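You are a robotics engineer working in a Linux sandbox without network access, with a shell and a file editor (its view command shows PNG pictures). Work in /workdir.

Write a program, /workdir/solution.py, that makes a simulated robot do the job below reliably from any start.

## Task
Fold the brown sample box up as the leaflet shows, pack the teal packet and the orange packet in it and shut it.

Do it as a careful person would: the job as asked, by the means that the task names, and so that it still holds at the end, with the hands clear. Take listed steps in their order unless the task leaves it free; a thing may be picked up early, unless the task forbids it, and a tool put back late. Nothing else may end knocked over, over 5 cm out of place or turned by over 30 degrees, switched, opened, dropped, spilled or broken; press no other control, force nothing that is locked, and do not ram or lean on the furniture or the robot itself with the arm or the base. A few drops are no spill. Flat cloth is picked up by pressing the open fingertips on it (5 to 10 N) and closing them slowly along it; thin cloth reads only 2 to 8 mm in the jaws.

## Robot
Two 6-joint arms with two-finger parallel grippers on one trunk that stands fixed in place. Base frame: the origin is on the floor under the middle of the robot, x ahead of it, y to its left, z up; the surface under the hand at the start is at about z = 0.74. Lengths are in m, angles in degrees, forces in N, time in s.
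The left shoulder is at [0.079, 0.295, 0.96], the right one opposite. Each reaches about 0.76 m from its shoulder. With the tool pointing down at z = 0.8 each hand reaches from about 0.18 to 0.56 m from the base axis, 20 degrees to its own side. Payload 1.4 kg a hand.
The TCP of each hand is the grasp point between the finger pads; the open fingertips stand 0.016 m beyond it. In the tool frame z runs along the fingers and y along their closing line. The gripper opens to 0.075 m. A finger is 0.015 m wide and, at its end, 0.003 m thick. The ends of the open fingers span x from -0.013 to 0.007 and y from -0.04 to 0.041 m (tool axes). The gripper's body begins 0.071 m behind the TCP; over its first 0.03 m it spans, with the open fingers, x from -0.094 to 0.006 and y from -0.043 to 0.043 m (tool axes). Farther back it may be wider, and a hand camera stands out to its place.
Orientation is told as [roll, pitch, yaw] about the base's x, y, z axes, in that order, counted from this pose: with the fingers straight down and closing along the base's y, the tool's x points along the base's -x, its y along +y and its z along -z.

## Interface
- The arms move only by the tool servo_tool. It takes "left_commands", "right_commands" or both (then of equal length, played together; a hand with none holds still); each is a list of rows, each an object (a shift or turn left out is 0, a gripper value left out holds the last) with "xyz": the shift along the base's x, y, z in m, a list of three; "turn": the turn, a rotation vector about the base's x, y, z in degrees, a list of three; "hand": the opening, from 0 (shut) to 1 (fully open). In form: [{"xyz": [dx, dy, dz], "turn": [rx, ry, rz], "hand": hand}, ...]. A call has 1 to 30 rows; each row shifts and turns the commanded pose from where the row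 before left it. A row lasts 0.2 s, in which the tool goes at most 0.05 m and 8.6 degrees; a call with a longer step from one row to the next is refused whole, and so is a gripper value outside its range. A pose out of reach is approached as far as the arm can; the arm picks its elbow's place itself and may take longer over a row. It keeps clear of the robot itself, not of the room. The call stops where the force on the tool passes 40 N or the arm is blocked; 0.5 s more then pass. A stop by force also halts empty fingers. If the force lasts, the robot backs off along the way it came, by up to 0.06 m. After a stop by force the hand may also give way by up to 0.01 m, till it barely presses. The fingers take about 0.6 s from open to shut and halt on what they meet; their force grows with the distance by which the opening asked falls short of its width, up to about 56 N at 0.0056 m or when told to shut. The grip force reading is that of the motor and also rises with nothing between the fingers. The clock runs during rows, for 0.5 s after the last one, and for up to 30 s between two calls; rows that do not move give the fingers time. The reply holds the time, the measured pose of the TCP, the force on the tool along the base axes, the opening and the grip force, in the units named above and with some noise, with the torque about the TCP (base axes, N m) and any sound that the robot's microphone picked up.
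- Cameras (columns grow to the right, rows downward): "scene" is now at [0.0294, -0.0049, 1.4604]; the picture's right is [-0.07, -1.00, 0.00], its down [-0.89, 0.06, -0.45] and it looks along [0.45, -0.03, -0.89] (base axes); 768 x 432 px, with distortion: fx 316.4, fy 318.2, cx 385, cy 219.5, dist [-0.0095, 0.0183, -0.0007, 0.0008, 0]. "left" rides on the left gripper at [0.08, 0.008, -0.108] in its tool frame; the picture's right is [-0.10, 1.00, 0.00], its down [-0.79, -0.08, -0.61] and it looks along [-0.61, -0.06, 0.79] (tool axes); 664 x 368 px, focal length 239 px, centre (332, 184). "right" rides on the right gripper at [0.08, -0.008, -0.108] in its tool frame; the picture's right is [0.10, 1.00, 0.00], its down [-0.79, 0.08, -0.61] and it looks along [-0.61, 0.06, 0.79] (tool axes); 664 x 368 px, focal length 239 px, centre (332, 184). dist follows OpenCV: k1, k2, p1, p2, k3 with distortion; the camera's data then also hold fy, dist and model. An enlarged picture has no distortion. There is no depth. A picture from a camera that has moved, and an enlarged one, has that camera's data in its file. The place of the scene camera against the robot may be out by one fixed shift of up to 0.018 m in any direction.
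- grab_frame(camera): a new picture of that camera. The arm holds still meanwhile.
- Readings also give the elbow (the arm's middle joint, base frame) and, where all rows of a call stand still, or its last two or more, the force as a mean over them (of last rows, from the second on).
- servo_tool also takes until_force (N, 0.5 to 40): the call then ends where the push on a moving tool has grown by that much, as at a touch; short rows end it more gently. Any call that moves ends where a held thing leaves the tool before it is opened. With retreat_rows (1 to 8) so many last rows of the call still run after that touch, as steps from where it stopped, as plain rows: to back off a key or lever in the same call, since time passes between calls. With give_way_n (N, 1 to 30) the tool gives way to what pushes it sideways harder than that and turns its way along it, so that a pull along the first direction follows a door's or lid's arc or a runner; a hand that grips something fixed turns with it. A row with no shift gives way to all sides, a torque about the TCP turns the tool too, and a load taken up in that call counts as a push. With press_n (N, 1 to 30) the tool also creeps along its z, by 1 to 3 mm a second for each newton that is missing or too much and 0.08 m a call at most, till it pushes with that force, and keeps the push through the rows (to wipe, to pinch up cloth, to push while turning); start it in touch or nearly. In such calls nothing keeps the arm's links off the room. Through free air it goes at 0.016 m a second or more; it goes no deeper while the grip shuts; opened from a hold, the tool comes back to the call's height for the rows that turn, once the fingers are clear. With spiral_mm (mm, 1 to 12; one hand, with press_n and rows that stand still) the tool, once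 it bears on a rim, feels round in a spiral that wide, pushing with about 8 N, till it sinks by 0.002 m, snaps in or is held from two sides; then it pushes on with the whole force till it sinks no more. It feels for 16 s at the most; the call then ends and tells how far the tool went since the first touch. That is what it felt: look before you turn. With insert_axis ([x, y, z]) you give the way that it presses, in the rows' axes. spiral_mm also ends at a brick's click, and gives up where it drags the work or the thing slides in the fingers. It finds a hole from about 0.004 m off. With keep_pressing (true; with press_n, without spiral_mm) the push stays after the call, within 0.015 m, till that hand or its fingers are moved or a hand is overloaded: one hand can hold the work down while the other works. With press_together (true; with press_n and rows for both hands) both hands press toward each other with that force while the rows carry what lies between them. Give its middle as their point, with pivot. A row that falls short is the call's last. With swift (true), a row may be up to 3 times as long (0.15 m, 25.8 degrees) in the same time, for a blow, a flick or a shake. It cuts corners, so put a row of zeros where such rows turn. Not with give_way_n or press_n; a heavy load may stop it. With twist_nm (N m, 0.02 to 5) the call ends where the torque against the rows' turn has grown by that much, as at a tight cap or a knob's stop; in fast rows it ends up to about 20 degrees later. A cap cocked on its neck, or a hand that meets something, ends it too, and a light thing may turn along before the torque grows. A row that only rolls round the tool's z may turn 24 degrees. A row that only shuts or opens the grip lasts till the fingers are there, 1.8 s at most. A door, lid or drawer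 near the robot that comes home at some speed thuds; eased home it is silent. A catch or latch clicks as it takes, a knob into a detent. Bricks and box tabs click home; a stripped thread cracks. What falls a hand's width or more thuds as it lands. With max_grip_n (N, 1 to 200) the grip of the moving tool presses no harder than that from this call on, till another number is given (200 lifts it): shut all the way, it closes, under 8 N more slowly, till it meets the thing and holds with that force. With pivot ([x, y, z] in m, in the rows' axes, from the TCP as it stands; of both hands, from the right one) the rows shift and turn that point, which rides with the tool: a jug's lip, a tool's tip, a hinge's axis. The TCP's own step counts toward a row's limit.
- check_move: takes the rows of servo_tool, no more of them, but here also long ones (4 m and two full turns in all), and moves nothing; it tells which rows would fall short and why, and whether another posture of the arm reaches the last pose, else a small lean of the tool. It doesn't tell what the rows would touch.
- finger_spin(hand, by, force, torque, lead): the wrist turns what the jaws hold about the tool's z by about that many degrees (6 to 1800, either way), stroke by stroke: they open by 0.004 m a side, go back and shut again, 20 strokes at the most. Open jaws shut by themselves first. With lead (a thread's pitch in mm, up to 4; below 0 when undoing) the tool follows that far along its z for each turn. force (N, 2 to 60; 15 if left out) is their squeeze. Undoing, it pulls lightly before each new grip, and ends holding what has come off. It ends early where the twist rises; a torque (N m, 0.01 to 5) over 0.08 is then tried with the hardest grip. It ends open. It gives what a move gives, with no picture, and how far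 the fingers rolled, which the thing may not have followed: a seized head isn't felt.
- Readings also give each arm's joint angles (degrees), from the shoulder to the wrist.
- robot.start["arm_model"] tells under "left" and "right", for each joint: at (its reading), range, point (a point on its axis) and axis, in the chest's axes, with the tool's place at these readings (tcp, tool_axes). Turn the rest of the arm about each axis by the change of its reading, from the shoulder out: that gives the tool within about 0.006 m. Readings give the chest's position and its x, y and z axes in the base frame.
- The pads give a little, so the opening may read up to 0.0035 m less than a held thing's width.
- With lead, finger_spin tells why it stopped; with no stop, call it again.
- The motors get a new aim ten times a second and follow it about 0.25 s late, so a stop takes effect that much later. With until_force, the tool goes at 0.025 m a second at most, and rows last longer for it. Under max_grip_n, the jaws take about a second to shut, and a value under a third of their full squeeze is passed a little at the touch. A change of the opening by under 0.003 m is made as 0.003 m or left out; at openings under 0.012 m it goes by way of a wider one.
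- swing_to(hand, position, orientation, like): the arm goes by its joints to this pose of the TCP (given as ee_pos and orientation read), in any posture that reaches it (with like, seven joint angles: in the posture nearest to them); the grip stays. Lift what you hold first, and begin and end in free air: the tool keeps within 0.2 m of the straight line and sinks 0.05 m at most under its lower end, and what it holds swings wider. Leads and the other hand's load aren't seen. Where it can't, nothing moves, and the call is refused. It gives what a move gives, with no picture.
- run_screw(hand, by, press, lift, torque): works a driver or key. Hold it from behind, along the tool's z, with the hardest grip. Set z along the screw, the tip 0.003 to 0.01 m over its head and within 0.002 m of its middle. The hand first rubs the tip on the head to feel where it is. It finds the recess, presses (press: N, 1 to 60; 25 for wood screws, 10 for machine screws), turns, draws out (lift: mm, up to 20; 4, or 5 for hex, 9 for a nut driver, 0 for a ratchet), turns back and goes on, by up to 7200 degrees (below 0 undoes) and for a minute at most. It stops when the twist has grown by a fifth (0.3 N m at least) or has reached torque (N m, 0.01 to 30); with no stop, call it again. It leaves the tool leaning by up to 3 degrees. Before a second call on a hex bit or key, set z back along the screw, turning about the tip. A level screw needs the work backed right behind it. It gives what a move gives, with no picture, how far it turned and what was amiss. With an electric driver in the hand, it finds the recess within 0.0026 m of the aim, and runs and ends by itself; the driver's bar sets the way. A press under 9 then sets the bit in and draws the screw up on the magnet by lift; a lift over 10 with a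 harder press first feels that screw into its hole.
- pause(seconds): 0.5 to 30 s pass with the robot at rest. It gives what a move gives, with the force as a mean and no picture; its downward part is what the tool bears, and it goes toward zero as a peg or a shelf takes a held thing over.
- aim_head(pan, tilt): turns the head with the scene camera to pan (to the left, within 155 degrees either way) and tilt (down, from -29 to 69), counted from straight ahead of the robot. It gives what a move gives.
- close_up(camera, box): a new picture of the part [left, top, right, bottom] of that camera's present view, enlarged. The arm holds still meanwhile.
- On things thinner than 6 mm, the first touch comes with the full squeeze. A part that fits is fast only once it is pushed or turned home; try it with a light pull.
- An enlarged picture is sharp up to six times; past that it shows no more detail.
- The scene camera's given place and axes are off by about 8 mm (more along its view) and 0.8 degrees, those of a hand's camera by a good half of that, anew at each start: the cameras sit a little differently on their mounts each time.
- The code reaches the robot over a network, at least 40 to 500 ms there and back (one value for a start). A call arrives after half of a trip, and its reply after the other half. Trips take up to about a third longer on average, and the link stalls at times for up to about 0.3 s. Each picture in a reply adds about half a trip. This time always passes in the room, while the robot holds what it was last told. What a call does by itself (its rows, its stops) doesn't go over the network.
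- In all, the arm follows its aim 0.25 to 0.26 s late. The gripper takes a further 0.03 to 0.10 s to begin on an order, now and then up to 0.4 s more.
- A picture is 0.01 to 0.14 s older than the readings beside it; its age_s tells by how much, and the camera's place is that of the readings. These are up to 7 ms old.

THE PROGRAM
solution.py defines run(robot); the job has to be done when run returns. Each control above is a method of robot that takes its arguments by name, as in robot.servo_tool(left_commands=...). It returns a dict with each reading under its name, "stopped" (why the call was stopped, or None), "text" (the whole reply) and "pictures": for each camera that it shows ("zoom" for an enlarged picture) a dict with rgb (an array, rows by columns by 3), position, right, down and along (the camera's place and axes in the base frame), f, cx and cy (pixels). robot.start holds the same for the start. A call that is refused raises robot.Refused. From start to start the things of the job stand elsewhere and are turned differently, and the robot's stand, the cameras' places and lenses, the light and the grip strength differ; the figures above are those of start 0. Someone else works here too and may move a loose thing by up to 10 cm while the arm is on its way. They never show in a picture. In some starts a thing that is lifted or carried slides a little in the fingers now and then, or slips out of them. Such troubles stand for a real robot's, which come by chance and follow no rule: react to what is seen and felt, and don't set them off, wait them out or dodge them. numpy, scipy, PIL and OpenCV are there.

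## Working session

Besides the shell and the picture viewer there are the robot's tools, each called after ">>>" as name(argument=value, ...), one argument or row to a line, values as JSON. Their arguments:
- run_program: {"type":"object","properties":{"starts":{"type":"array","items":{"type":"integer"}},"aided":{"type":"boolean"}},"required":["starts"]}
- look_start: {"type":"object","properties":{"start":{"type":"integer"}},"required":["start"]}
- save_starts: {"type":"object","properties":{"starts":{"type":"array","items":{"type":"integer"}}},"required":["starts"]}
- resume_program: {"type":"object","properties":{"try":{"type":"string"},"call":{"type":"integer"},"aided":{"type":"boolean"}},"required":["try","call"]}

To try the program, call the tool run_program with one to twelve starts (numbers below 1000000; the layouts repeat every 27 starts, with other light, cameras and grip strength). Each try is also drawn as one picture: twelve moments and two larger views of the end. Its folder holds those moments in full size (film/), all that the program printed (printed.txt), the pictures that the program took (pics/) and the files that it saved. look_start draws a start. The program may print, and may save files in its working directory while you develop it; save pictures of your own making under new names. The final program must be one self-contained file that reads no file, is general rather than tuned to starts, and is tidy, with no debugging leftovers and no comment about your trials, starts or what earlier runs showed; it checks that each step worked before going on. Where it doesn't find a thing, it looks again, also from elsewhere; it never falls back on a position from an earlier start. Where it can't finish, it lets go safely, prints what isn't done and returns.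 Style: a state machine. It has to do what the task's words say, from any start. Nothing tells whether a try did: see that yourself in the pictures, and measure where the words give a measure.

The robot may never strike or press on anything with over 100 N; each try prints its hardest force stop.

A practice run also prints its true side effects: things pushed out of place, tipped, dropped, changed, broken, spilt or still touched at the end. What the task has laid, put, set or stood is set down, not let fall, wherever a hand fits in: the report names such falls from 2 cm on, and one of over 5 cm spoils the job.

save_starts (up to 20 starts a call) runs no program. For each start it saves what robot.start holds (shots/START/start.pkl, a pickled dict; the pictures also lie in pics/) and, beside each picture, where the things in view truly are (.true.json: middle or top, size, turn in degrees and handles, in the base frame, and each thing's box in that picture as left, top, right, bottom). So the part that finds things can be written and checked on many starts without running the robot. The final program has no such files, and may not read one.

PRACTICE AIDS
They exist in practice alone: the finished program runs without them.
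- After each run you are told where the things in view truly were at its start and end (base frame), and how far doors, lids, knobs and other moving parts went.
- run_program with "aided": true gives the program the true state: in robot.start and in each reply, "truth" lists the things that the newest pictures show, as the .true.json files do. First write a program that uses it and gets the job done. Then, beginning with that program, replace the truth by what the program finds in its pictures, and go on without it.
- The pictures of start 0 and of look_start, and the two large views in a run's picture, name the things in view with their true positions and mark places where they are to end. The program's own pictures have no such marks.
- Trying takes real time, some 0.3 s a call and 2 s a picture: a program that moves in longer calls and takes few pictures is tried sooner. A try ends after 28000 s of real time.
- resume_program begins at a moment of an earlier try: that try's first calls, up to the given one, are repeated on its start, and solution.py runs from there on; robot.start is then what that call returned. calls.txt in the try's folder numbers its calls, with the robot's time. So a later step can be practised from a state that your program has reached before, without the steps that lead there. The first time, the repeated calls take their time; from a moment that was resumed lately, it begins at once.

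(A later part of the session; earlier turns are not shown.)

```bash
cd /workdir && cat src/i_job.py
```

```text
# ---------------------------------------------------------------- the job

SAG = 7
DOUBLE_WALL = 9.5 * MM
SQUARE_WING = 87
FLATTENING = [(45, 50), (40, 25), (18, 25), (3, 25), (-8, 24), (-16, 21), (-22, 16), (-25, 10)]
GRIP_DEPTH = 11
PACKET_GRIP = 8
SETTING_DOWN = [(22, 80), (22, 40), (32, 30), (28, 19.5 - GRIP_DEPTH)]
MOST_TRIES = {"decide": 200, "recover": 30}


class Job(Bench):
    """The state machine. Each state does one step, looks at the result and returns the next state."""

    def __init__(self, robot):
        super().__init__(robot)
        self.tries = Counter()
        self.calibrated = False

    def survey(self):
        for arm in self.rig.arms:
            self.rig.swing(arm, PARKED * [arm.side, 1, 1, 1, 1, arm.side])
        for pan, tilt in ((0, 58), (-20, 52), (20, 52)):
            self.rig.call("aim_head", pan=pan, tilt=tilt)
            self.overview = self.rig.view("scene")
            fit = self.spot(Carton.lying(0.4, 0.0, 0.0), {})
            if fit.match > 0.2:
                self.carton = fit.carton
                self.take_stock()
                return self.calibrate
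        raise Trouble("the blank is not to be seen")

    def spot(self, carton, doubt):
        """The best fit of a carton folded like this one, anywhere in the overview."""
        guesses = brown_guesses(carton, self.overview)
        view = self.close_view(np.vstack([guess.corners() for guess in guesses]))
        return max((measured(guess, [view], doubt) for guess in guesses), key=lambda fit: fit.evidence)

    def take_stock(self):
        """Find the table's edges, the packets and the other things in the overview."""
        self.corner = table_corner(self.overview, self.carton)
        view = self.close_view(TABLE_TOP)
        found = {colour: find_packet(view, colour) or find_packet(self.overview, colour) for colour in COLOURS}
        self.packets = {colour: pose for colour, pose in found.items() if pose}
        known = [self.carton.corners([name]) for name in NAMES] + [p(PACKET_CORNERS) for p in self.packets.values()]
        self.things = other_things(self.overview, self.corner, known)

    def calibrate(self):
        calibration = Calibration(self.rig, self.carton)
        calibration.sight(self.close_view(self.carton.corners()), (8, 6, 4, 3, 2, 1.5))
        for arm in self.rig.arms:
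            obstacles = self.obstacles(arm).plus(self.carton.dots() + 0.02 * UP)
            options = [joints for far in (0.25, 0.33) for y in (-40, 30, 90)
                       for joints in self.lookouts(arm, self.carton.at(0, y), obstacles, 0.025, 40, far)]
            chosen = options[:1]
            while len(chosen) < 9:
                chosen.append(max(options, key=lambda q: min(np.linalg.norm((q - c)[3:] * [1, 1, 0.6]) for c in chosen)))
            for joints in sorted(chosen, key=lambda q: q[5]):
                self.travel(arm, joints, WIDE, obstacles)
                calibration.sight(self.rig.view(arm.name), (28, 20, 14, 10, 7, 5, 3, 2, 1.5))
                calibration.solve()
            self.park(arm)
        for view in list(calibration.sightings):
            calibration.sight(view, (8, 6, 4, 3, 2, 1.5))
        calibration.solve()
        self.carton = calibration.carton
        self.overview = self.rig.view("scene")
        self.take_stock()
        self.calibrated = True
        return self.decide

    def lacking(self):
        """The states whose work is still to be done, in the leaflet's order."""
        angles = self.carton.angles

        def least(names):
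            return min(angles[name] for name in names)

        tucked = self.carton.gape < 16 and angles["flap"] > 72
        work = [(self.lay_flat, self.carton.tilt > 10),
                (self.first_side, angles[self.right_side()] < 30 and abs(abs(self.carton.yaw) - 90) < 50),
                (self.turn_round, angles["side+"] < 30),
                (self.second_side, angles["side-"] < 30),
                (self.square_side, not self.locked and least(SIDES) < 79),
                (self.turn_ear, not self.locked and least(EARS) < 76),
                (self.raise_front, angles["front"] < 30),
                (self.lock_front, not self.locked),
                (self.raise_back, angles["back"] < 25),
                (self.raise_wing, least(WINGS) < 35),
                (self.square_wing, not tucked and least(WINGS) < SQUARE_WING),
                (self.bend_flap, angles["flap"] < 35),
                (self.bend_lid, angles["lid"] < 26),
                (self.pack, len(self.packed) < len(COLOURS)),
                (self.shut, not tucked),
                (self.press_home, self.carton.gape > 2.5)]
        return [state for state, lacks in work if lacks]

    def decide(self):
        return [*self.lacking(), self.finish][0]

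    def lay_flat(self):
        """Set the carton, which has tipped over a crease, back on its base."""
        walls = [pinches(arm, name, [23], [0, -25, 25], SQUARE_FIRST) for arm in self.rig.arms for name in SIDES]
        plan = [self.carton, self.carton.resting(False)]
        options = max(walls, key=lambda options: best_pinch(options, plan, self.surroundings(), self.carton)[1])
        self.lead(options[0].arm, self.grasp(options, plan)[-1], press=0)
        self.let_go(options[0].arm)
        self.look()
        return self.decide

    def right_side(self):
        return "side+" if self.carton.yaw < 0 else "side-"

    def first_side(self):
        """Slide the side that faces right over the table's edge, where it can be pinched, and raise it."""
        name = self.right_side()
        options = pinches(self.right, name, [23], [0, -20, 20, -35, 35], range(-60, 31, 10))

        def best(carton):
            plans = [[carton.bent({name: first}), carton.bent({name: 50}), carton.moved(Pose([0, 0.03, 0])).bent({name: 100})]
                     for first in (12, 22)]
            return easiest(plans, lambda plan, _: best_pinch(options, plan, self.surroundings(), carton, 0.9)[1], 0.9)

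        plan, score = best(self.carton)
        if score > 0.7:
            self.overbend(self.right, self.grasp(options, plan), 100, 0)
            return self.decide
        x, y, _ = self.carton.pose.p
        shifts = [np.array([np.clip(x, 0.39, 0.42) - x, self.corner[1] + inside * MM - y, 0]) for inside in range(85, 45, -5)]
        shift, score = easiest(shifts, lambda shift, _: best(self.carton.moved(Pose(shift)))[1], 0.9)
        if score < FEASIBLE:
            raise Trouble("no way to pinch the first side")
        far = -20 if name == "side+" else 20
        self.slide([self.right], self.carton.pose, [(far, y, 1.5) for y in (30, 0, -30)], shift - [0, 6 * MM, 0],
                   self.surroundings().plus(self.carton.dots()))
        self.carton = self.carton.moved(Pose(0.8 * shift))
        self.stand_by(self.right)
        self.look()
        return self.decide

    def turn_round(self):
        """Turn a blank whose lid points at the robot, by the side that stands."""
        if self.carton.angles["side-"] < 70:
            return self.square_side
        if self.carton.yaw > 0:
            self.carry(Carton.lying(0.44, self.corner[1] + 0.14, 175))
        self.carry(Carton.lying(0.41, self.corner[1] + 0.07, -100))
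        return self.decide

    def second_side(self):
        """Tip the blank by its right side, so that the left hand can pinch the other side."""
        holds = pinches(self.right, "side+", [23], [0], SQUARE_FIRST)
        grips = pinches(self.left, "side-", [23], [0, -20, 20], range(-30, 61, 10))

        def tipping(carton):
            return [carton, carton.pitched(262, 18).bent({"side+": carton.angles["side+"] - SAG})]

        def raising(tipped):
            flat = tipped.pitched(262, -tipped.tilt).laid()
            return [tipped.bent({"side-": 15}), flat.bent({"side-": 50}), flat.bent({"side-": 100})]

        def rate(carton):
            plan = tipping(carton)
            score = best_pinch(grips, raising(plan[-1]), self.surroundings(), plan[-1], 0.9)[1]
            score = min(score, (carton.at(0, 250)[1] - self.corner[1]) / 0.02)
            return min(score, best_pinch(holds, plan, self.surroundings(), carton, 0.9)[1]) if score > 0 else score

        self.arrange(rate, yaws=range(-120, -59, 10))
        self.lead(self.right, *self.grasp(holds, tipping(self.carton))[1:], press=0)
        self.stand_by(self.left)
        self.look(**{"side+": 4})
        plan = self.grasp(grips, raising(self.carton))
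        self.let_go(self.right)
        self.park(self.right)
        self.overbend(self.left, plan, 100, 0)
        self.look(**{"side+": 6})
        return self.decide

    def square_side(self):
        def way(arm, name):
            return (pinches(arm, name, [23, 28], [0], sorted(range(-60, 61, 10), key=abs)),
                    lambda carton: [carton, carton.bent({name: 139})])

        ways = [way(arm, name) for arm in (self.right, self.left) for name in SIDES if 30 <= self.carton.angles[name] < 79]
        self.overbend(*self.prepare(ways), 143, 60)
        return self.decide

    def turn_ear(self):
        """Turn in an ear, bearing on the far end of its side so that the blank stays put."""
        def way(arm, name):
            down, end = (1 if name in ("front ear+", "back ear-") else -1), (1 if "back" in name else -1)

            def plan_for(carton):
                upright = carton.bent({PANELS[name].parent: 89})
                return [upright] + [c.pitched(58 * end, -3 * end) for c in (upright, upright.bent({name: 153}))]

            return pinches(arm, name, [45], [0, -6 * down], down * np.array([90, 75, 105, 60])), plan_for

        ways = [way(arm, name) for name in EARS if self.carton.angles[name] < 76 for arm in (self.right, self.left)]
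        self.overbend(*self.prepare(ways), 153, 15, 6 * MM)
        return self.decide

    def roll(self, name, rest):
        """Fold a wall up by rolling the carton over that crease and back, so that the table does the bending."""
        y = PANELS[name].pivot[1] / MM

        def plan_for(carton):
            return [carton.pitched(y, np.sign(y) * a).bent({name: max(a, carton.angles[name])})
                    for a in 88 - np.abs(steps(-88, 88, 11))]

        arm, plan = self.prepare([(pinches(arm, side, [23], [0, -25, 25], SQUARE_FIRST), plan_for)
                                  for arm in (self.right, self.left) for side in SIDES])
        self.unsure = {name: 40}
        self.lead(arm, *plan[1:9], press=6 * MM)
        self.rig.wait(10)
        self.lead(arm, *plan[9:], press=2 * MM)
        self.carton = self.carton.bent({name: rest})
        self.let_go(arm)
        self.look(**{name: 12})
        return self.decide

    def raise_front(self):
        return self.roll("front", 49)

    def folding_keys(self):
        """The way (y, z, tilt, opening) by which the inner wall is brought up, over the ears and down.

        While it is straight, the back of the inner finger pushes it. Once it is bent, the outer finger raises the front.
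        """
        now = Carton(Pose(), self.carton.angles)
        up = now.bent({"front": 90, "top": now.angles["top"] + 15})
        start, way = now.bent({"front": now.angles["front"] - 20}), []
        if now.angles["top"] + now.angles["inner"] < 60:
            for state in through([start, up, up.bent({"top": 92, "inner": 18})], 15):
                face, edge = (state.on("inner", 0, -116.5 - out, -2)[1:] / MM for out in (31, 45))
                z = min(face[1], edge[1] - 17) if edge[0] < face[0] else face[1]
                way.append((min(face[0], edge[0] - 0.36 * (edge[1] - z)) - 25, z, 0, 46))
            way.insert(0, (min(way[0][0], now.on("inner", 0, -164.5)[1] / MM - 39), *way[0][1:]))
        else:
            for state, tilt in [(state, 35) for state in between(start, up)] + [(up, 22), (up, 10)]:
                way.append((*state.on("front", 0, -100, -2)[1:] / MM + 33 * toward(tilt)[:2], tilt, 66))
        y, z, tilt, opening = way[0]
        return [(y, z + 40, tilt, opening), *way, (-50, 27, 0, 46), (-47, 22, 0, 32), (-49, 14, 0, 26)]

    def wall_press(self, arm, joints, carton):
        """The other hand's easiest way onto the top of the front wall, beside the arm that pinches it."""
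        edgewise = itertools.product([-58], (0, -20, -35, 20), (45, 30, 60), (0, 180, 35, 215, -35, 145))
        flatwise = [(-58 + 8 * np.sign(across), across, along, spin)
                    for across in (-50, -60, 50, 60) for along in (0, 20, 35) for spin in (90, 270)]
        presses = [Stroke(self.rig.other(arm), [(end * 55, y, 51 + z, 0, 0) for z in (HOVER, -3)],
                          turn(ACROSS, across) @ turn(ALONG, end * along) @ axes(-UP, toward(spin)))
                   for y, across, along, spin in [*edgewise, *flatwise] for end in (1, -1)]
        return best_helper(presses, arm, [joints], PINCHED, carton.pose, self.surroundings())

    def folding_team(self, carton):
        pushes = [push for x in (0, -22, 22)
                  for push in strokes(self.rig.arms, [(x, *key) for key in self.folding_keys()])]
        holds = pins(self.rig.arms, [(x, y, 1.5) for y in (95, 135, 175) for x in (0, -40, 40)
                                     if (carton.at(x, y)[:2] - self.corner).min() > 0.012])
        spared = carton.dots([name for name in NAMES if "front" not in name and name not in ("top", "inner")])

        def pressing(push):
            return self.wall_press(push.arm, push.arm.joints_for(push.on(carton.pose)[-1][0]), carton)[1]

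        return best_team(pushes, holds, carton.pose, self.surroundings(), (spared, carton.dots()), pressing)

    def lock_front(self):
        """Fold the inner wall down and pinch it to the front wall, while the other hand presses its tabs home."""
        push, hold = self.team_up(self.folding_team)
        arm = push.arm
        self.begin(hold, self.carton.pose)
        self.begin(push, self.carton.pose)
        self.confirm()
        self.pin(hold, self.carton.pose)
        keys = push.on(self.carton.pose)
        self.rig.follow(arm, [keys[0][0]])
        self.rig.settle(arm)
        self.unsure = {"front": 30, "inner": 30}
        for opening, stage in itertools.groupby(keys, key=lambda key: key[1]):
            with suppress(Slipped):
                self.rig.grip(arm, opening, max_grip_n=15)
            self.rig.insist(arm, [pose for pose, _ in stage], np.eye(3) if opening > 0.04 else [UP], 0.045, 5 * MM)
        self.held[arm] = Pinch(arm, "front", 0, 0, 0, 1)
        self.rig.squeeze(arm, DOUBLE_WALL, 30)
        if not 7 * MM < arm.width < 13 * MM:
            raise Trouble("the inner wall did not fold down")
        self.rig.follow(arm, [Pose(arm.pose.p, arm.goal.R) + -LEAN_ON * UP])
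        self.carton = self.carton.bent({"front": 90, "top": 82, "inner": 98, **dict.fromkeys(SIDES + EARS, 90)})
        self.let_go(hold.arm)
        if self.rig.clicks < 2:
            self.press_tabs(arm)
        self.locked = True
        self.let_go(arm)
< truncated lines 297-360 >
            self.rig.follow(hold.arm, [*poses, poses[-1] + -(HOVER * MM + PRESS_ON) * UP], 0.2)
            self.carton = tipped
            self.begin(push, tipped.frames["back"])
            self.look()
            poses = [pose for pose, _ in push.on(self.carton.frames["back"])]
            self.rig.follow(push.arm, poses[:2])
            self.rig.settle(push.arm)
            self.unsure = {name: 30}
            self.rig.insist(push.arm, [*poses[2:], poses[-1] + -5 * MM * UP], most=0.05, within=3.5 * MM)
            self.rig.wait(min(8 * self.tries["square_wing"], 60))
            self.rig.follow(push.arm, poses[::-1], 0.3)
            self.carton = self.carton.bent({name: 93})
            self.let_go(push.arm, hold.arm)
            self.look(**{name: 8})
        return self.decide

    def bend_flap(self):
        return self.bend_on_lid(["flap"], 100, 104, 0, range(-195, 1, 15))

    def bend_lid(self):
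        """Lay the back wall on the table and raise the lid from it by a wing, so that its crease gives."""
        def plan_for(carton):
            back = carton.angles["back"]
            tipped = [carton.bent({"lid": angle}).pitched(61.5, back) for angle in (back, 68, back)]
            return [carton, *tipped, carton.bent({"lid": 38, **dict.fromkeys(WINGS, 100)})]

        ways = [(pinches(arm, name, [19], end * np.array([0, 15, -15]), end * np.array([45, 30, 60, 15, 0, 75])), plan_for)
                for arm in self.rig.arms for name, end in zip(WINGS, (1, -1))]
        arm, plan = self.prepare(ways, yaws=range(-195, 1, 15))
        self.unsure = {"lid": 30}
        self.lead(arm, *plan[1:3])
        self.rig.wait(15)
        self.lead(arm, plan[3], press=5 * MM)
        self.lead(arm, plan[4], press=MM)
        self.let_go(arm)
        self.carton = self.carton.bent({name: plan[0].angles[name] for name in WINGS})
        self.look(lid=10)
        return self.decide

    def locate(self, colour):
        """Find a packet anew, in the box or on the table."""
        for view in self.search(self.packets.get(colour, self.carton.pose).p):
            boxed, lying = boxed_at(view, colour, self.carton), find_packet(view, colour)
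            if boxed is not None:
                self.packets.pop(colour, None)
                self.packed[colour] = boxed
                return
            if lying:
                self.packets[colour] = lying
                return
        raise Trouble(f"the {colour} packet is not to be seen")

    def pick_ups(self, colour, packet, arm, R):
        """The way down onto a packet with the tool's axes at R to it, the easier of its two frames and the rating."""
        stroke = Stroke(arm, [(0, 0, 60, 0, 70), (0, 0, 9 - GRIP_DEPTH, 0, 70)], R)
        frames = [packet @ Pose(R=turn(UP, half)) for half in (0, 180)]
        around = self.surroundings(but=colour).plus(self.carton.dots())
        return stroke, *easiest(frames, lambda frame, floor: stroke.rate(frame, around, floor))

    def grips_on(self, colour, packet):
        """Each arm and tool axes by which the packet can be taken across its width."""
        grips = [(arm, turn(ACROSS, lean) @ axes(-UP, flip * ACROSS))
                 for lean in (15, 0, 30, -15) for arm in self.rig.arms for flip in (1, -1)]
        return [grip for grip in grips if self.pick_ups(colour, packet, *grip)[2] > 0.4]

    def draw_near(self):
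        """Slide a packet that is hard to take toward the nearest place where it is easy, or make room for that."""
        colour = min(self.packets, key=lambda colour: self.packets[colour].p[0])
        packet, around = self.packets[colour], self.surroundings(but=colour).plus(self.carton.dots())
        rest = cKDTree(around.points)

        def rate(shift, _):
            swept = np.vstack([packet(PACKET_CORNERS) + part * shift for part in (0.25, 0.5, 0.75, 1)])
            free = min(rest.query(swept)[0].min(), (swept[:, :2] - self.corner).min()) > 0.012
            return len(self.grips_on(colour, packet + 0.75 * shift)) if free else -1

        shift, count = easiest([far * toward(way) for far in steps(0.04, 0.24, 0.041) for way in range(0, 360, 20)], rate, 4)
        if count < 1:
            self.arrange(lambda carton: cdist(carton.corners(), [packet.p - 0.1 * ACROSS]).min() / 0.1 - 0.8)
        else:
            self.slide(self.rig.arms, packet, [(0, 0, 9)], capped(shift, 0.1), around, LEAN_ON)
        return self.decide

    def pack(self):
        """Set a packet down in one half of the box, its fingers sliding down close to the wall."""
        for colour in [colour for colour in COLOURS if colour not in self.packed]:
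            self.locate(colour)
        halves = [-np.sign(place[0]) for place in self.packed.values()] or [1, -1]
        ways = {}
        for colour, packet in self.packets.items():
            grips = self.grips_on(colour, packet)
            if len(grips) > 1:
                ways[colour] = [[Stroke(arm, [(half * x, 5, z, 0, 54) for x, z in SETTING_DOWN], R) for arm, R in grips]
                                for half in halves]
        if not ways:
            return self.draw_near if self.packets else self.decide

        def best(carton, options):
            return best_stroke(options, carton.pose, Obstacles(self.corner, self.things).plus(carton.dots(LID_PARTS)), 0.9)

        def rate(carton):
            score = best(carton, ways[colour][0])[1]
            for later in [options for other in ways if other != colour for options in ways[other][1:]]:
                score = min(score, max(0.5, best(carton, later)[1])) if score > 0.5 else score
            return min(score, max(0.5, self.closing_team(carton)[2])) if score > 0.5 else score

        colour = min(ways, key=lambda colour: np.linalg.norm(self.packets[colour].p - self.carton.pose.p))
        self.arrange(rate, yaws=range(-210, 31, 15))
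        put = best(self.carton, ways[colour][0])[0]
        arm = put.arm
        self.pick_up(colour, *self.pick_ups(colour, self.packets[colour], arm, put.R)[:2])
        self.make_way(arm, put.sweep(self.carton.pose))
        self.bring(arm, put.on(self.carton.pose)[0][0])
        self.confirm()
        poses = [pose for pose, _ in put.on(self.carton.pose)]
        self.rig.follow(arm, poses[:1])
        self.rig.settle(arm)
        self.rig.follow(arm, poses[1:3], 0.3)
        self.rig.settle(arm, 2 * MM)
        self.rig.follow(arm, [poses[3] + -3 * MM * UP], GENTLY)
        self.rig.grip(arm, arm.width + 7 * MM)
        self.load = None
        self.rig.follow(arm, poses[2::-1], 0.3)
        self.look()
        self.locate(colour)
        return self.decide

    def bring(self, arm, pose):
        """Travel with a packet in the fingers."""
        obstacles = self.obstacles(arm)
        self.travel(arm, pose, None, obstacles.plus(*(obstacles.points + 0.025 * toward(way) for way in range(0, 360, 90))))
        if abs(arm.width - PACKET[0]) > 5 * MM:
            raise Slipped("the packet has left the fingers")

    def pick_up(self, colour, stroke, frame):
        """Take a packet by its long sides, a little above the table."""
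        arm = stroke.arm
        self.begin(stroke, frame)
        self.rig.settle(arm, 3 * MM)
        seen = find_packet(self.rig.view(arm.name), colour)
        if not seen or np.linalg.norm(seen.p - frame.p) > 0.025:
            raise Trouble(f"the {colour} packet is not where it was")
        frame = min((seen @ Pose(R=turn(UP, half)) for half in (0, 180)), key=lambda pose: pose.apart(frame)[1])
        (above, _), (grip, _) = stroke.on(frame)
        self.rig.follow(arm, [above])
        self.rig.settle(arm)
        self.rig.follow(arm, [grip + -13 * MM * UP], 0.2)
        self.rig.follow(arm, [grip + (arm.pose.p[2] - grip.p[2] + 5 * MM) * UP], 0.2)
        self.rig.settle(arm, 2 * MM)
        self.rig.grip(arm, 0.0, max_grip_n=PACKET_GRIP)
        if abs(arm.width - PACKET[0]) > 5 * MM:
            raise Trouble(f"the fingers did not close on the {colour} packet")
        del self.held[arm], self.packets[colour]
        self.load = arm, arm.pose
        self.withdraw(arm, 0.055 * UP)

    def closing_keys(self, carton):
        """The keys of the hand that cups the lid and back wall, and of the one that stops the box and tucks the flap."""
        now = Carton(Pose(), carton.angles)
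        back, lid, flap = (carton.angles[name] for name in ("back", "lid", "flap"))

        def cup(back, lid, out, tilt, off=(0, 0)):
            y, z = now.bent({"back": back, "lid": lid}).on("lid", 0, 109.6 + out, -3)[1:] / MM + off + 35 * toward(tilt)[:2]
            return 0, y, z, tilt, 70

        def paddle(angle, off, tilt):
            return 0, *(now.bent({"back": 87, "lid": 65, "flap": angle}).on("flap", 0, 262.3, -2)[1:] / MM + off), tilt, 0

        stop, hold, low = (0, -67, 36, 48, 0), cup(89, 63, 62, -32), cup(89, 77, 62, -27)
        return [(cup(back, lid, 42, -55, (40, 20)), (0, -90, 46, 48, 0)),
                (cup(back, lid, 42, -55, (12, 0)), stop),
                (cup(52, lid + 7, 40, -52), stop),
                (cup(70, lid + 16, 40, -48), stop),
                (cup(90, 56, 42, -45), stop),
                (cup(90, 60, 52, -37), stop),
                (hold, (0, -100, 46, 48, 0)),
                (hold, paddle(flap, (-22, -6), 0)),
                (hold, paddle(flap, (-8, -9), 0)),
                (hold, paddle(70, (-3, -8), 5)),
                (hold, paddle(90, (-3, -5), 15)),
                (hold, (0, -42, 63, 24, 0)),
                (low, (0, -36, 61, 24, 0)),
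                (low, (0, -85, 66, 24, 0)),
                (cup(89, 83, 64, -22), (0, -100, 75, 24, 0)),
                (cup(89, 83, 64, -22, (20, 45)), (0, -100, 75, 24, 0))]

    def closing_team(self, carton):
        cups, tucks = (strokes(self.rig.arms, keys) for keys in zip(*self.closing_keys(carton)))
        return best_team(cups, tucks, carton.pose, self.surroundings())

    def shut(self):
        """Bring the lid down with its wings inside, then push the flap in behind the front wall."""
        cup, tuck = team = self.team_up(self.closing_team, yaws=range(-210, 31, 15))

        def go(*stages):
            for stage in stages:
                self.rig.together({stroke.arm: stroke.on(frame)[stage] for stroke in team})
                with suppress(Slipped):
                    self.rig.settle(cup.arm, 3 * MM)

        for stroke in team:
            self.begin(stroke, self.carton.pose)
        self.confirm()
        frame = self.carton.pose
        go(0)
        self.rig.settle(tuck.arm)
        self.unsure = {"back": 30, "lid": 30, "flap": 20}
        go(*range(1, 8))
        self.carton = self.carton.bent({"back": 89, "lid": 63})
        self.look(back=5, lid=10)
        if self.carton.gape > 38:
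            raise Trouble("a wing has caught on the side of the box")
        frame = self.carton.pose
        self.unsure = {"back": 30, "lid": 30, "flap": 20}
        go(*range(7, 11))
        self.rig.insist(tuck.arm, [tuck.on(frame)[11][0]], [frame.R @ turn(ACROSS, 24) @ ALONG], 0.02)
        go(*range(12, 16))
        self.held.clear()
        self.carton = self.carton.bent({"back": 88, "lid": 85, "flap": 90})
        self.look(back=3, lid=10)
        return self.decide

    def press_home(self):
        """Press on the seam between lid and front wall, which stops the fingertips where the lid is flush."""
        keys = [(0, -54, 85, 0, 40), (0, -54, 62, 0, 40)]
        ways = [Stroke(arm, keys, turn(ACROSS, lean) @ axes(-UP, toward(spin)))
                for lean in (0, 10, -10) for arm in self.rig.arms for spin in (10, -10, 170, 190)]
        stroke, score = best_stroke(ways, self.carton.pose, self.surroundings())
        if score < FEASIBLE:
            raise Trouble("the lid cannot be pressed home")
        self.begin(stroke, self.carton.pose)
        self.confirm()
        self.rig.follow(stroke.arm, [stroke.on(self.carton.pose)[0][0]])
        self.rig.settle(stroke.arm)
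        self.rig.follow(stroke.arm, [stroke.arm.goal + -(36 * MM + LEAN_ON) * UP], GENTLY)
        self.let_go(stroke.arm)
        self.carton = self.carton.bent({"lid": 180 - self.carton.angles["back"]})
        self.look(lid=5)
        return self.decide

    def finish(self):
        """With the hands clear, see that the box stays shut."""
        for arm in self.rig.arms:
            self.stand_by(arm)
        self.rig.wait(3)
        self.look(back=3, lid=6)
        for arm in self.rig.arms:
            self.park(arm)
        return self.decide if self.lacking() else None

    def free_hands(self):
        """Set down what is held, let go and take the hands away."""
        if self.load and abs(self.load[0].width - PACKET[0]) < 5 * MM:
            arm, place = self.load
            self.withdraw(arm, max(0.0, place.p[2] + 0.07 - arm.pose.p[2]) * UP)
            with suppress(Trouble):
                self.bring(arm, place + 0.04 * UP)
            self.withdraw(arm, (place.p[2] - 3 * MM - arm.pose.p[2]) * UP)
            self.held[arm] = True
        self.load = None
        for arm, pinch in self.held.items():
            if isinstance(pinch, Pinch) and arm.width > MM and self.carton.tilt > 2:
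                with suppress(Trouble):
                    self.lead(arm, self.carton.resting(False), press=0)
        for arm in sorted(self.held, key=lambda arm: bool(self.held[arm])):
            self.let_go(arm, opening=WIDE if arm.width > 6 * MM else AJAR)
            self.withdraw(arm, 0.05 * UP)
        for arm in sorted(self.rig.arms, key=lambda arm: -arm.pose.p[2]):
            self.park(arm)

    def recover(self):
        """After trouble: free the hands and see afresh how the carton lies."""
        if not self.calibrated:
            return self.survey
        self.free_hands()
        doubt = {**{name: 2 for name in (LID_PARTS if self.locked else HINGES) if self.carton.angles[name] > 20}, **self.unsure}
        self.overview = self.rig.view("scene")
        self.carton = max((self.spot(guess, doubt) for guess in self.postures()), key=lambda fit: fit.evidence).carton
        for arm in self.rig.arms:
            self.stand_by(arm)
        self.look(**doubt)
        return self.decide

    def give_up(self):
        with suppress(Trouble):
            self.free_hands()
        undone = [state.__name__.replace("_", " ") for state in self.lacking()] if self.calibrated else ["anything"]
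        print("Not done:", ", ".join(undone or ["the last check"]))

    def step(self, state):
        """Run one state, unless it has been tried too often, and return the next."""
        name = state.__name__
        self.tries[name] += 1
        if self.tries[name] > MOST_TRIES.get(name, 12):
            return self.give_up()
        try:
            return state()
        except Trouble as trouble:
            print(f"{name}: {trouble}")
            return self.recover


def run(robot):
    job = Job(robot)
    state = job.survey
    while state:
        state = job.step(state)
```

```bash
cd /workdir && sed -n 292,364p src/i_job.py
```

```text
        self.let_go(hold.arm)
        if self.rig.clicks < 2:
            self.press_tabs(arm)
        self.locked = True
        self.let_go(arm)
        self.look()
        return self.decide

    def press_tabs(self, arm):
        """Press on the top of the front wall, which that arm pinches, and work its fingers till the tabs click."""
        press, score = self.wall_press(arm, arm.joints, self.carton)
        if score < -0.7:
            raise Trouble("the top of the front wall is out of reach")
        self.begin(press, self.carton.pose)
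        self.look()
        self.unsure = {"front": 30, "inner": 30}
        for depth in (10, 20, 32):
            self.pin(press, self.carton.pose, depth * MM)
            for opening in (DOUBLE_WALL + 3.5 * MM, DOUBLE_WALL, 0.0):
                if self.rig.clicks < 2:
                    self.rig.squeeze(arm, opening, 30)
            if self.rig.clicks >= 2:
                return self.let_go(press.arm)
        raise Trouble("the tabs did not click home")

    def raise_back(self):
        return self.roll("back", 38)

    def bend_on_lid(self, names, peak, most, dwell, yaws):
        def way(arm, name):
            end = -1 if name == "wing-" else 1
            return (pinches(arm, name, [22], -end * np.array([20, 5]), end * np.array([15, 0, 30, -15, 45, -30])),
                    lambda carton: [carton.bent({name: max(12, carton.angles[name])}), carton.bent({name: peak})])

        ways = [way(arm, name) for name in names for arm in (self.right, self.left)]
        self.overbend(*self.prepare(ways, yaws=yaws), most, dwell, 3 * MM)
        return self.decide

    def raise_wing(self):
        return self.bend_on_lid([n for n in WINGS if self.carton.angles[n] < 35], 105, 115, 0, range(-150, -29, 15))

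    def wing_team(self, name, carton):
        """The strokes for folding a wing flat onto the lid and for pressing the lid onto the table meanwhile."""
        end, back = (1 if name == "wing+" else -1), carton.angles["back"]
        keys = [(end * (67.2 + out), 180, z, 0, 0) for out, z in FLATTENING]
        pushes = [Stroke(arm, keys, turn(ACROSS, along) @ turn(ALONG, end * lean) @ axes(-UP, toward(spin)))
                  for along in (0, 15, -15, 30, -30) for lean in (25, 15) for spin in (0, 180, 30, 210, -30, 150)
                  for arm in self.rig.arms]
        holds = [Stroke(arm, [(-end * x, 61.5 + out * toward(a)[0], HOVER + out * toward(a)[1], 0, 0)
                              for a in steps(back + 8, 0, 12)], R)
                 for R in downward((15, 28, 40)) if end * R[0, 2] > 0.1
                 for arm in self.rig.arms for x, out in ((30, 115), (30, 85))]
        tipped = carton.resting(True)
        frame = tipped.frames["back"]
        spared = tipped.dots([other for other in NAMES if other != name]), tipped.dots()
        push, hold, score = best_team(pushes, holds, frame, self.surroundings(), spared)
        return push, hold, min(score, (frame([0, 0.19, 0])[:2] - self.corner).min() / 0.03)

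    def square_wing(self):
        """Fold each wing flat onto the lid, so that it springs back to a little past square."""
        names = [name for name in WINGS if self.carton.angles[name] < SQUARE_WING]
        self.arrange(lambda carton: min(self.wing_team(name, carton)[2] for name in names), range(-165, -14, 15))
        for name in names:
            push, hold, score = self.wing_team(name, self.carton)
            if score < FEASIBLE:
                break
            tipped = self.carton.resting(True)
            self.begin(hold, tipped.frames["back"])
            poses = [pose for pose, _ in hold.on(tipped.frames["back"])]
            self.rig.follow(hold.arm, [*poses, poses[-1] + -(HOVER * MM + PRESS_ON) * UP], 0.2)
            self.carton = tipped
            self.begin(push, tipped.frames["back"])
            self.look()
```

```bash
cd /workdir && cat src/h_work.py
```

```text
# ---------------------------------------------------------------- skills

CAMERA_IN_TOOL = np.array([0.08, 0.0, -0.108])
SIGHT_IN_TOOL = unit([-0.3, 0.0, 0.95])
PARKED = np.array([45.0, 10.0, 95.0, 74.0, 0.0, 5.0])
LEAN_ON = 8 * MM
PRESS_ON = 14 * MM
GENTLY = 0.12
SLIP = 1.1
FEASIBLE = 0.15
RECOGNISED = 0.27
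TABLE_TOP = [[x, y, TABLE] for x in (0.22, 0.75) for y in (-0.15, 0.42)]
LID_PARTS = carried_by("back")
SQUARE_FIRST = [0, -15, 15, -30, 30, -45, 45]
KEPT_SHARE = [0, 15, 60], [0.5, 0.565, 0.6]


class Bench:
    """What is known of the table and the things on it, and the skills that work with them."""

    def __init__(self, robot):
        self.rig = Rig(robot)
        self.left, self.right = self.rig.arms
        self.rng = np.random.default_rng(0)
        self.carton = None
        self.corner = (0.0, -1.0)
        self.things = np.zeros((0, 3))
        self.packets = {}
        self.packed = {}
        self.held = {}
        self.load = None
        self.locked = False
        self.unsure = {}
        self.overview = None

    def surroundings(self, arm=None, but=None):
        """All but the carton and the packet named; the other arm counts if this one is given."""
        clouds = [pose(PACKET_DOTS) for colour, pose in self.packets.items() if colour != but]
        found = Obstacles(self.corner, self.things).plus(*clouds)
        other = self.rig.other(arm)
        return found.beside(other, [other.joints], other.width) if arm else found

    def obstacles(self, arm):
        return self.surroundings(arm).plus(self.carton.dots())

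    def travel(self, arm, goal, opening=None, obstacles=None):
        """Go through free air to a pose or to joints."""
        arm.drifted(np.zeros(6))
        joints = arm.joints_for(goal) if isinstance(goal, Pose) else goal
        if spare(joints) < 0:
            raise Trouble(f"the {arm.name} arm cannot reach there")
        opening = arm.opening if opening is None else opening
        path = route(arm, joints, obstacles or self.obstacles(arm), max(opening, arm.opening))
        self.rig.drive({arm: path}, openings={arm: opening})

    def park(self, arm):
        self.travel(arm, PARKED * [arm.side, 1, 1, 1, 1, arm.side], WIDE)

    def lookouts(self, arm, target, obstacles, gap, count, far=0.27):
        """Joints from which the hand's camera has the target in plain sight."""
        found = []
        for _ in range(200 * count):
            R = axes(turn(toward(self.rng.uniform(0, 360)), self.rng.uniform(0, 60)) @ -UP,
                     toward(self.rng.uniform(0, 360)))
            joints = arm.joints_for(Pose(target - R @ (SIGHT_IN_TOOL * self.rng.uniform(0.18, far) + CAMERA_IN_TOOL), R))
            if spare(joints) > 6 and (R @ SIGHT_IN_TOOL)[2] < -0.55 and obstacles.gap(arm, joints, WIDE) > gap:
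                found.append(joints)
                if len(found) == count:
                    break
        return found

    def stand_by(self, arm):
        """Take the hand to its own side of the carton, where its camera looks at it."""
        middle = self.carton.at(0, 0, 25)
        options = self.lookouts(arm, middle, self.obstacles(arm), 0.03, 60, far=0.33)

        def cost(joints):
            beside = (arm.side * (hand_skin(arm.pose_of(joints), WIDE) - middle)[:, 1]).min()
            return 3000 * max(0.0, 0.12 - beside) + np.abs(joints - arm.wanted).max()

        if options:
            self.travel(arm, min(options, key=cost), WIDE)
        else:
            self.park(arm)

    def close_view(self, points):
        """An enlarged picture of these points from the scene camera."""
        pixels = self.overview.project(points)[0]
        middle, size = (pixels.max(0) + pixels.min(0)) / 2, self.overview.size
        half = min(max(((np.ptp(pixels, axis=0) + 30) / size).max(), 0.2), 1.0) * size / 2
        middle = np.clip(middle, half, size - half)
        return self.rig.view("scene", [*(middle - half), *(middle + half)])

    def look(self, **doubt):
        """Measure the carton anew, and with it how far the hands are off and where nearby packets lie."""
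        views = [self.close_view(self.carton.corners())] + [self.rig.view(arm.name) for arm in self.rig.arms]
        fit = self.measure(views, doubt)
        if fit.match < RECOGNISED:
            raise Trouble("the carton does not look as it should")
        self.carton, self.unsure = fit.carton, {}
        for arm, drift in zip(self.rig.arms, fit.drifts[1:]):
            arm.drifted(drift)
        self.packets = {colour: find_packet(views[0], colour) or pose for colour, pose in self.packets.items()}

    def measure(self, views, doubt):
        """The best fit of the carton, which may have tipped onto its back wall or off it unless it is held."""
        if any(self.held.values()) and self.carton.tilt > 5:
            return measured(self.carton, views, {"shift": 0.012, "turn": 5, **doubt})
        creeping = {name: 1.0 for name in ("back", "lid") if self.carton.angles[name] > 20}
        guesses = [self.carton] if self.held else self.postures()
        return max((measured(guess, views, {**creeping, **doubt} if guess.tilt < 5 else {**doubt, "back": 0})
                    for guess in guesses), key=lambda fit: fit.evidence)

    def postures(self):
        """The ways in which the carton can rest by itself."""
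        return [self.carton.resting(tipped) for tipped in {False, 20 < self.carton.angles["back"] < 70}]

    def confirm(self, **doubt):
        """A last look from close by; returns the small motion by which the carton lies off where it was thought."""
        expected = self.carton
        self.look(**doubt)
        distance, angle = self.carton.pose.apart(expected.pose)
        if distance > 0.025 or angle > 12:
            raise Trouble("the carton has moved")
        return self.carton.laid().pose @ expected.laid().pose.inverse()

    def search(self, near):
        """Views in which to seek a thing that was last known there: from the head, then from the hands."""
        for arm in self.rig.arms:
            self.park(arm)
        yield self.close_view([near + 0.17 * toward(way) for way in range(0, 360, 90)])
        yield self.close_view(TABLE_TOP)
        for spot in [near, self.carton.at(0, 0), *(self.carton.at(*170 * toward(way)) for way in range(0, 360, 60))]:
            for arm in self.rig.arms:
                for joints in self.lookouts(arm, spot, self.obstacles(arm), 0.03, 1, far=0.35):
                    self.travel(arm, joints)
                    yield self.rig.view(arm.name)
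                    self.park(arm)

    def make_way(self, arm, postures):
        """Take the other hand, if it is idle, out of the way of these postures."""
        other = self.rig.other(arm)
        swept = Obstacles(self.corner).beside(arm, postures, AJAR)
        if other not in self.held and swept.gap(other, other.joints, other.width) < 0.05:
            self.park(other)

    def take(self, pinch, plan):
        """Close the fingers on the panel, after a last look; returns the plan fitted to where the carton lies."""
        arm = pinch.arm
        self.make_way(arm, pinch.sweep(self.carton, plan))
        self.travel(arm, pinch.entry(self.carton, plan[0]).back(RUN_UP), AJAR)
        motion = self.confirm(**{pinch.name: 3})
        plan = [carton.moved(motion) for carton in plan]
        pose = pinch.entry(self.carton, plan[0])
        self.rig.follow(arm, [pose.back(RUN_UP)])
        self.rig.settle(arm, 2 * MM)
        self.rig.follow(arm, [pose])
        self.rig.settle(arm)
        self.held[arm] = pinch
        self.rig.grip(arm, 0.0, max_grip_n=200)
        if not 1 * MM < arm.width < 5 * MM:
            raise Trouble(f"the {arm.name} fingers did not close on the {pinch.name}")
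        self.carton = plan[0]
        return plan

    def grasp(self, options, plan):
        """Take the pinch, out of these, that best leads the carton through the plan."""
        pinch, score = best_pinch(options, plan, self.surroundings(), self.carton)
        if score < FEASIBLE:
            raise Trouble(f"the {options[0].arm.name} hand has no good grip on the {options[0].name}")
        return self.take(pinch, plan)

    def lead(self, arm, *cartons, press=LEAN_ON, pace=0.6):
        """Bring the carton by the pinched panel through these states, leaning on the table."""
        states = through([self.carton, *cartons], 8)
        poses = [self.held[arm].on(carton) + -press * UP for carton in states]
        try:
            self.rig.follow(arm, poses, pace)
        except Trouble:
            self.carton = states[np.argmin([np.dot(pose.apart(arm.pose), [500, 1]) for pose in poses])]
            raise
        self.carton = states[-1]

    def let_go(self, *arms, opening=AJAR):
        for arm in arms:
            if arm in self.held:
                if self.held.pop(arm):
                    self.rig.grip(arm, opening)
                self.withdraw(arm, -arm.goal.R[:, 2] * RUN_UP)

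    def withdraw(self, arm, shift):
        """Move the tool that way from where it is, bending aside where the arm does not reach."""
        here = Pose(arm.pose.p, arm.goal.R)
        ends = [Pose(here.p + shift + aside * 0.4 * np.linalg.norm(shift) * way, turn(way, aside * angle) @ here.R)
                for aside in (0, 0.5, 1) for angle in (0, 15) for way in BALL if way @ shift > -MM]
        end, _ = easiest(ends, lambda pose, _: spare(arm.joints_for(pose)), 3.0)
        self.rig.follow(arm, [end or here])

    def overbend(self, arm, plan, most, dwell, press=LEAN_ON):
        """Hold the pinched panel well past its place, as far as there is room, so that it springs back to there."""
        pinch, last = self.held[arm], plan[-1]
        for angle in np.arange(last.angles[pinch.name], most + 1, 2):
            if best_pinch([pinch], [plan[-1], last.bent({pinch.name: angle})], self.surroundings(arm))[1] < 0.05:
                break
            last = last.bent({pinch.name: angle})
        self.unsure = {pinch.name: 40}
        self.lead(arm, *plan[1:], last, press=press)
        if dwell:
            self.rig.wait(dwell)
        rest = last.angles[pinch.name] * np.interp(dwell, *KEPT_SHARE)
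        self.lead(arm, last.bent({pinch.name: rest + 11}), press=press)
        self.lead(arm, self.carton.laid(), press=0)
        self.let_go(arm)
        self.carton = self.carton.bent({pinch.name: rest})
        self.look(**{pinch.name: 8})

    def carry(self, goal, suits=lambda carton: False):
        """Bring the carton by a side wall to that place, or to one that suits, with as many grips as it takes."""
        walls = [pinches(arm, name, [29 if self.packed else 23], [0, -25, 25], SQUARE_FIRST)
                 for arm in (self.right, self.left) for name in SIDES if self.carton.angles[name] > 30]
        for _ in range(5):
            ways = [(options, between(self.carton, Carton(goal.pose, self.carton.angles), share))
                    for share in (1.0, 0.7, 0.4) for options in walls]
            way, _ = easiest(ways, lambda way, _: best_pinch(*way, self.surroundings(), self.carton, 0.6)[1], 0.6)
            options, plan = way or ways[-1]
            arm = options[0].arm
            self.lead(arm, *self.grasp(options, plan)[1:], press=2 * MM)
            self.let_go(arm)
            self.look()
            distance, angle = self.carton.pose.apart(goal.pose)
            if distance < 0.025 and angle < 8 or suits(self.carton):
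                return
        raise Trouble("the carton could not be brought into place")

    def best_place(self, rate, yaws):
        """The nearest place on the table where the carton is rated well even if it lies a little askew."""
        rest = cKDTree(self.surroundings().points)

        def rating(place, floor):
            score = (place.dots().mean(0)[:2] - self.corner - 0.02).min() / 0.02
            if score > floor:
                swept = np.vstack([carton.dots()[::3] for carton in between(self.carton, place, size=15)[1:]])
                score = min(score, rest.query(swept, distance_upper_bound=0.05)[0].min() / 0.02)
            for askew in (-3, 3):
                if score > max(floor, 0.0):
                    score = min(score, rate(place.moved(Pose.about(place.pose.p, UP, askew))))
            return score

        stations = itertools.product((0.38, 0.42, 0.46), self.corner[1] + steps(0.08, 0.28, 0.041), yaws)
        places = sorted((Carton.lying(*place, self.carton.angles) for place in stations),
                        key=lambda place: np.dot(place.pose.apart(self.carton.pose), [500, 1]))
        return easiest(places, rating, 0.8)

    def arrange(self, rate, yaws=range(-210, -59, 15)):
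        """See that the carton lies where the next step is rated well enough."""
        for wanted in (0.65, 0.4, FEASIBLE):
            here = rate(self.carton)
            if here >= wanted:
                return
            place, score = self.best_place(rate, yaws)
            if score > max(here + 0.1, FEASIBLE):
                self.carry(place, lambda carton: rate(carton) >= wanted)
        if rate(self.carton) < FEASIBLE:
            raise Trouble("there is no place for the carton that suits the next step")

    def prepare(self, ways, **where):
        """Arrange the carton for one of the ways, each some pinches and what gives their plan, and take hold.

        Returns the arm and the plan.
        """
        def best(carton):
            return easiest(ways, lambda way, _: best_pinch(way[0], way[1](carton), self.surroundings(), carton, 0.9)[1], 0.9)

        self.arrange(lambda carton: best(carton)[1], **where)
        options, plan_for = best(self.carton)[0] or ways[0]
        return options[0].arm, self.grasp(options, plan_for(self.carton))

    def team_up(self, team, **where):
        """Arrange the carton for the two strokes that team picks on it, and return them."""
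        self.arrange(lambda carton: team(carton)[2], **where)
        return team(self.carton)[:2]

    def begin(self, stroke, frame):
        """Bring the hand to the start of a stroke."""
        self.make_way(stroke.arm, stroke.sweep(frame))
        self.travel(stroke.arm, *stroke.on(frame)[0])
        self.held[stroke.arm] = None

    def pin(self, stroke, frame, press=PRESS_ON):
        """From the start of a pin's stroke, press on the thing."""
        arm, (pose, _) = stroke.arm, stroke.on(frame)[0]
        self.rig.follow(arm, [pose])
        self.rig.settle(arm, 2 * MM)
        self.rig.follow(arm, [pose + -(HOVER * MM + press) * UP], GENTLY)

    def slide(self, arms, frame, spots, shift, obstacles, press=PRESS_ON):
        """Push a flat thing along the table under the fingertips of one of the arms, which is returned."""
        stroke, score = best_stroke(pins(arms, spots, shift @ frame.R / MM, (0, 15, 28, 42, 55)), frame, obstacles)
        if score < FEASIBLE:
            raise Trouble("a thing that has to be moved is out of reach")
        self.begin(stroke, frame)
        self.pin(stroke, frame, press)
        self.rig.follow(stroke.arm, [stroke.arm.goal + SLIP * shift], 0.3)
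        self.let_go(stroke.arm)
        return stroke.arm
```

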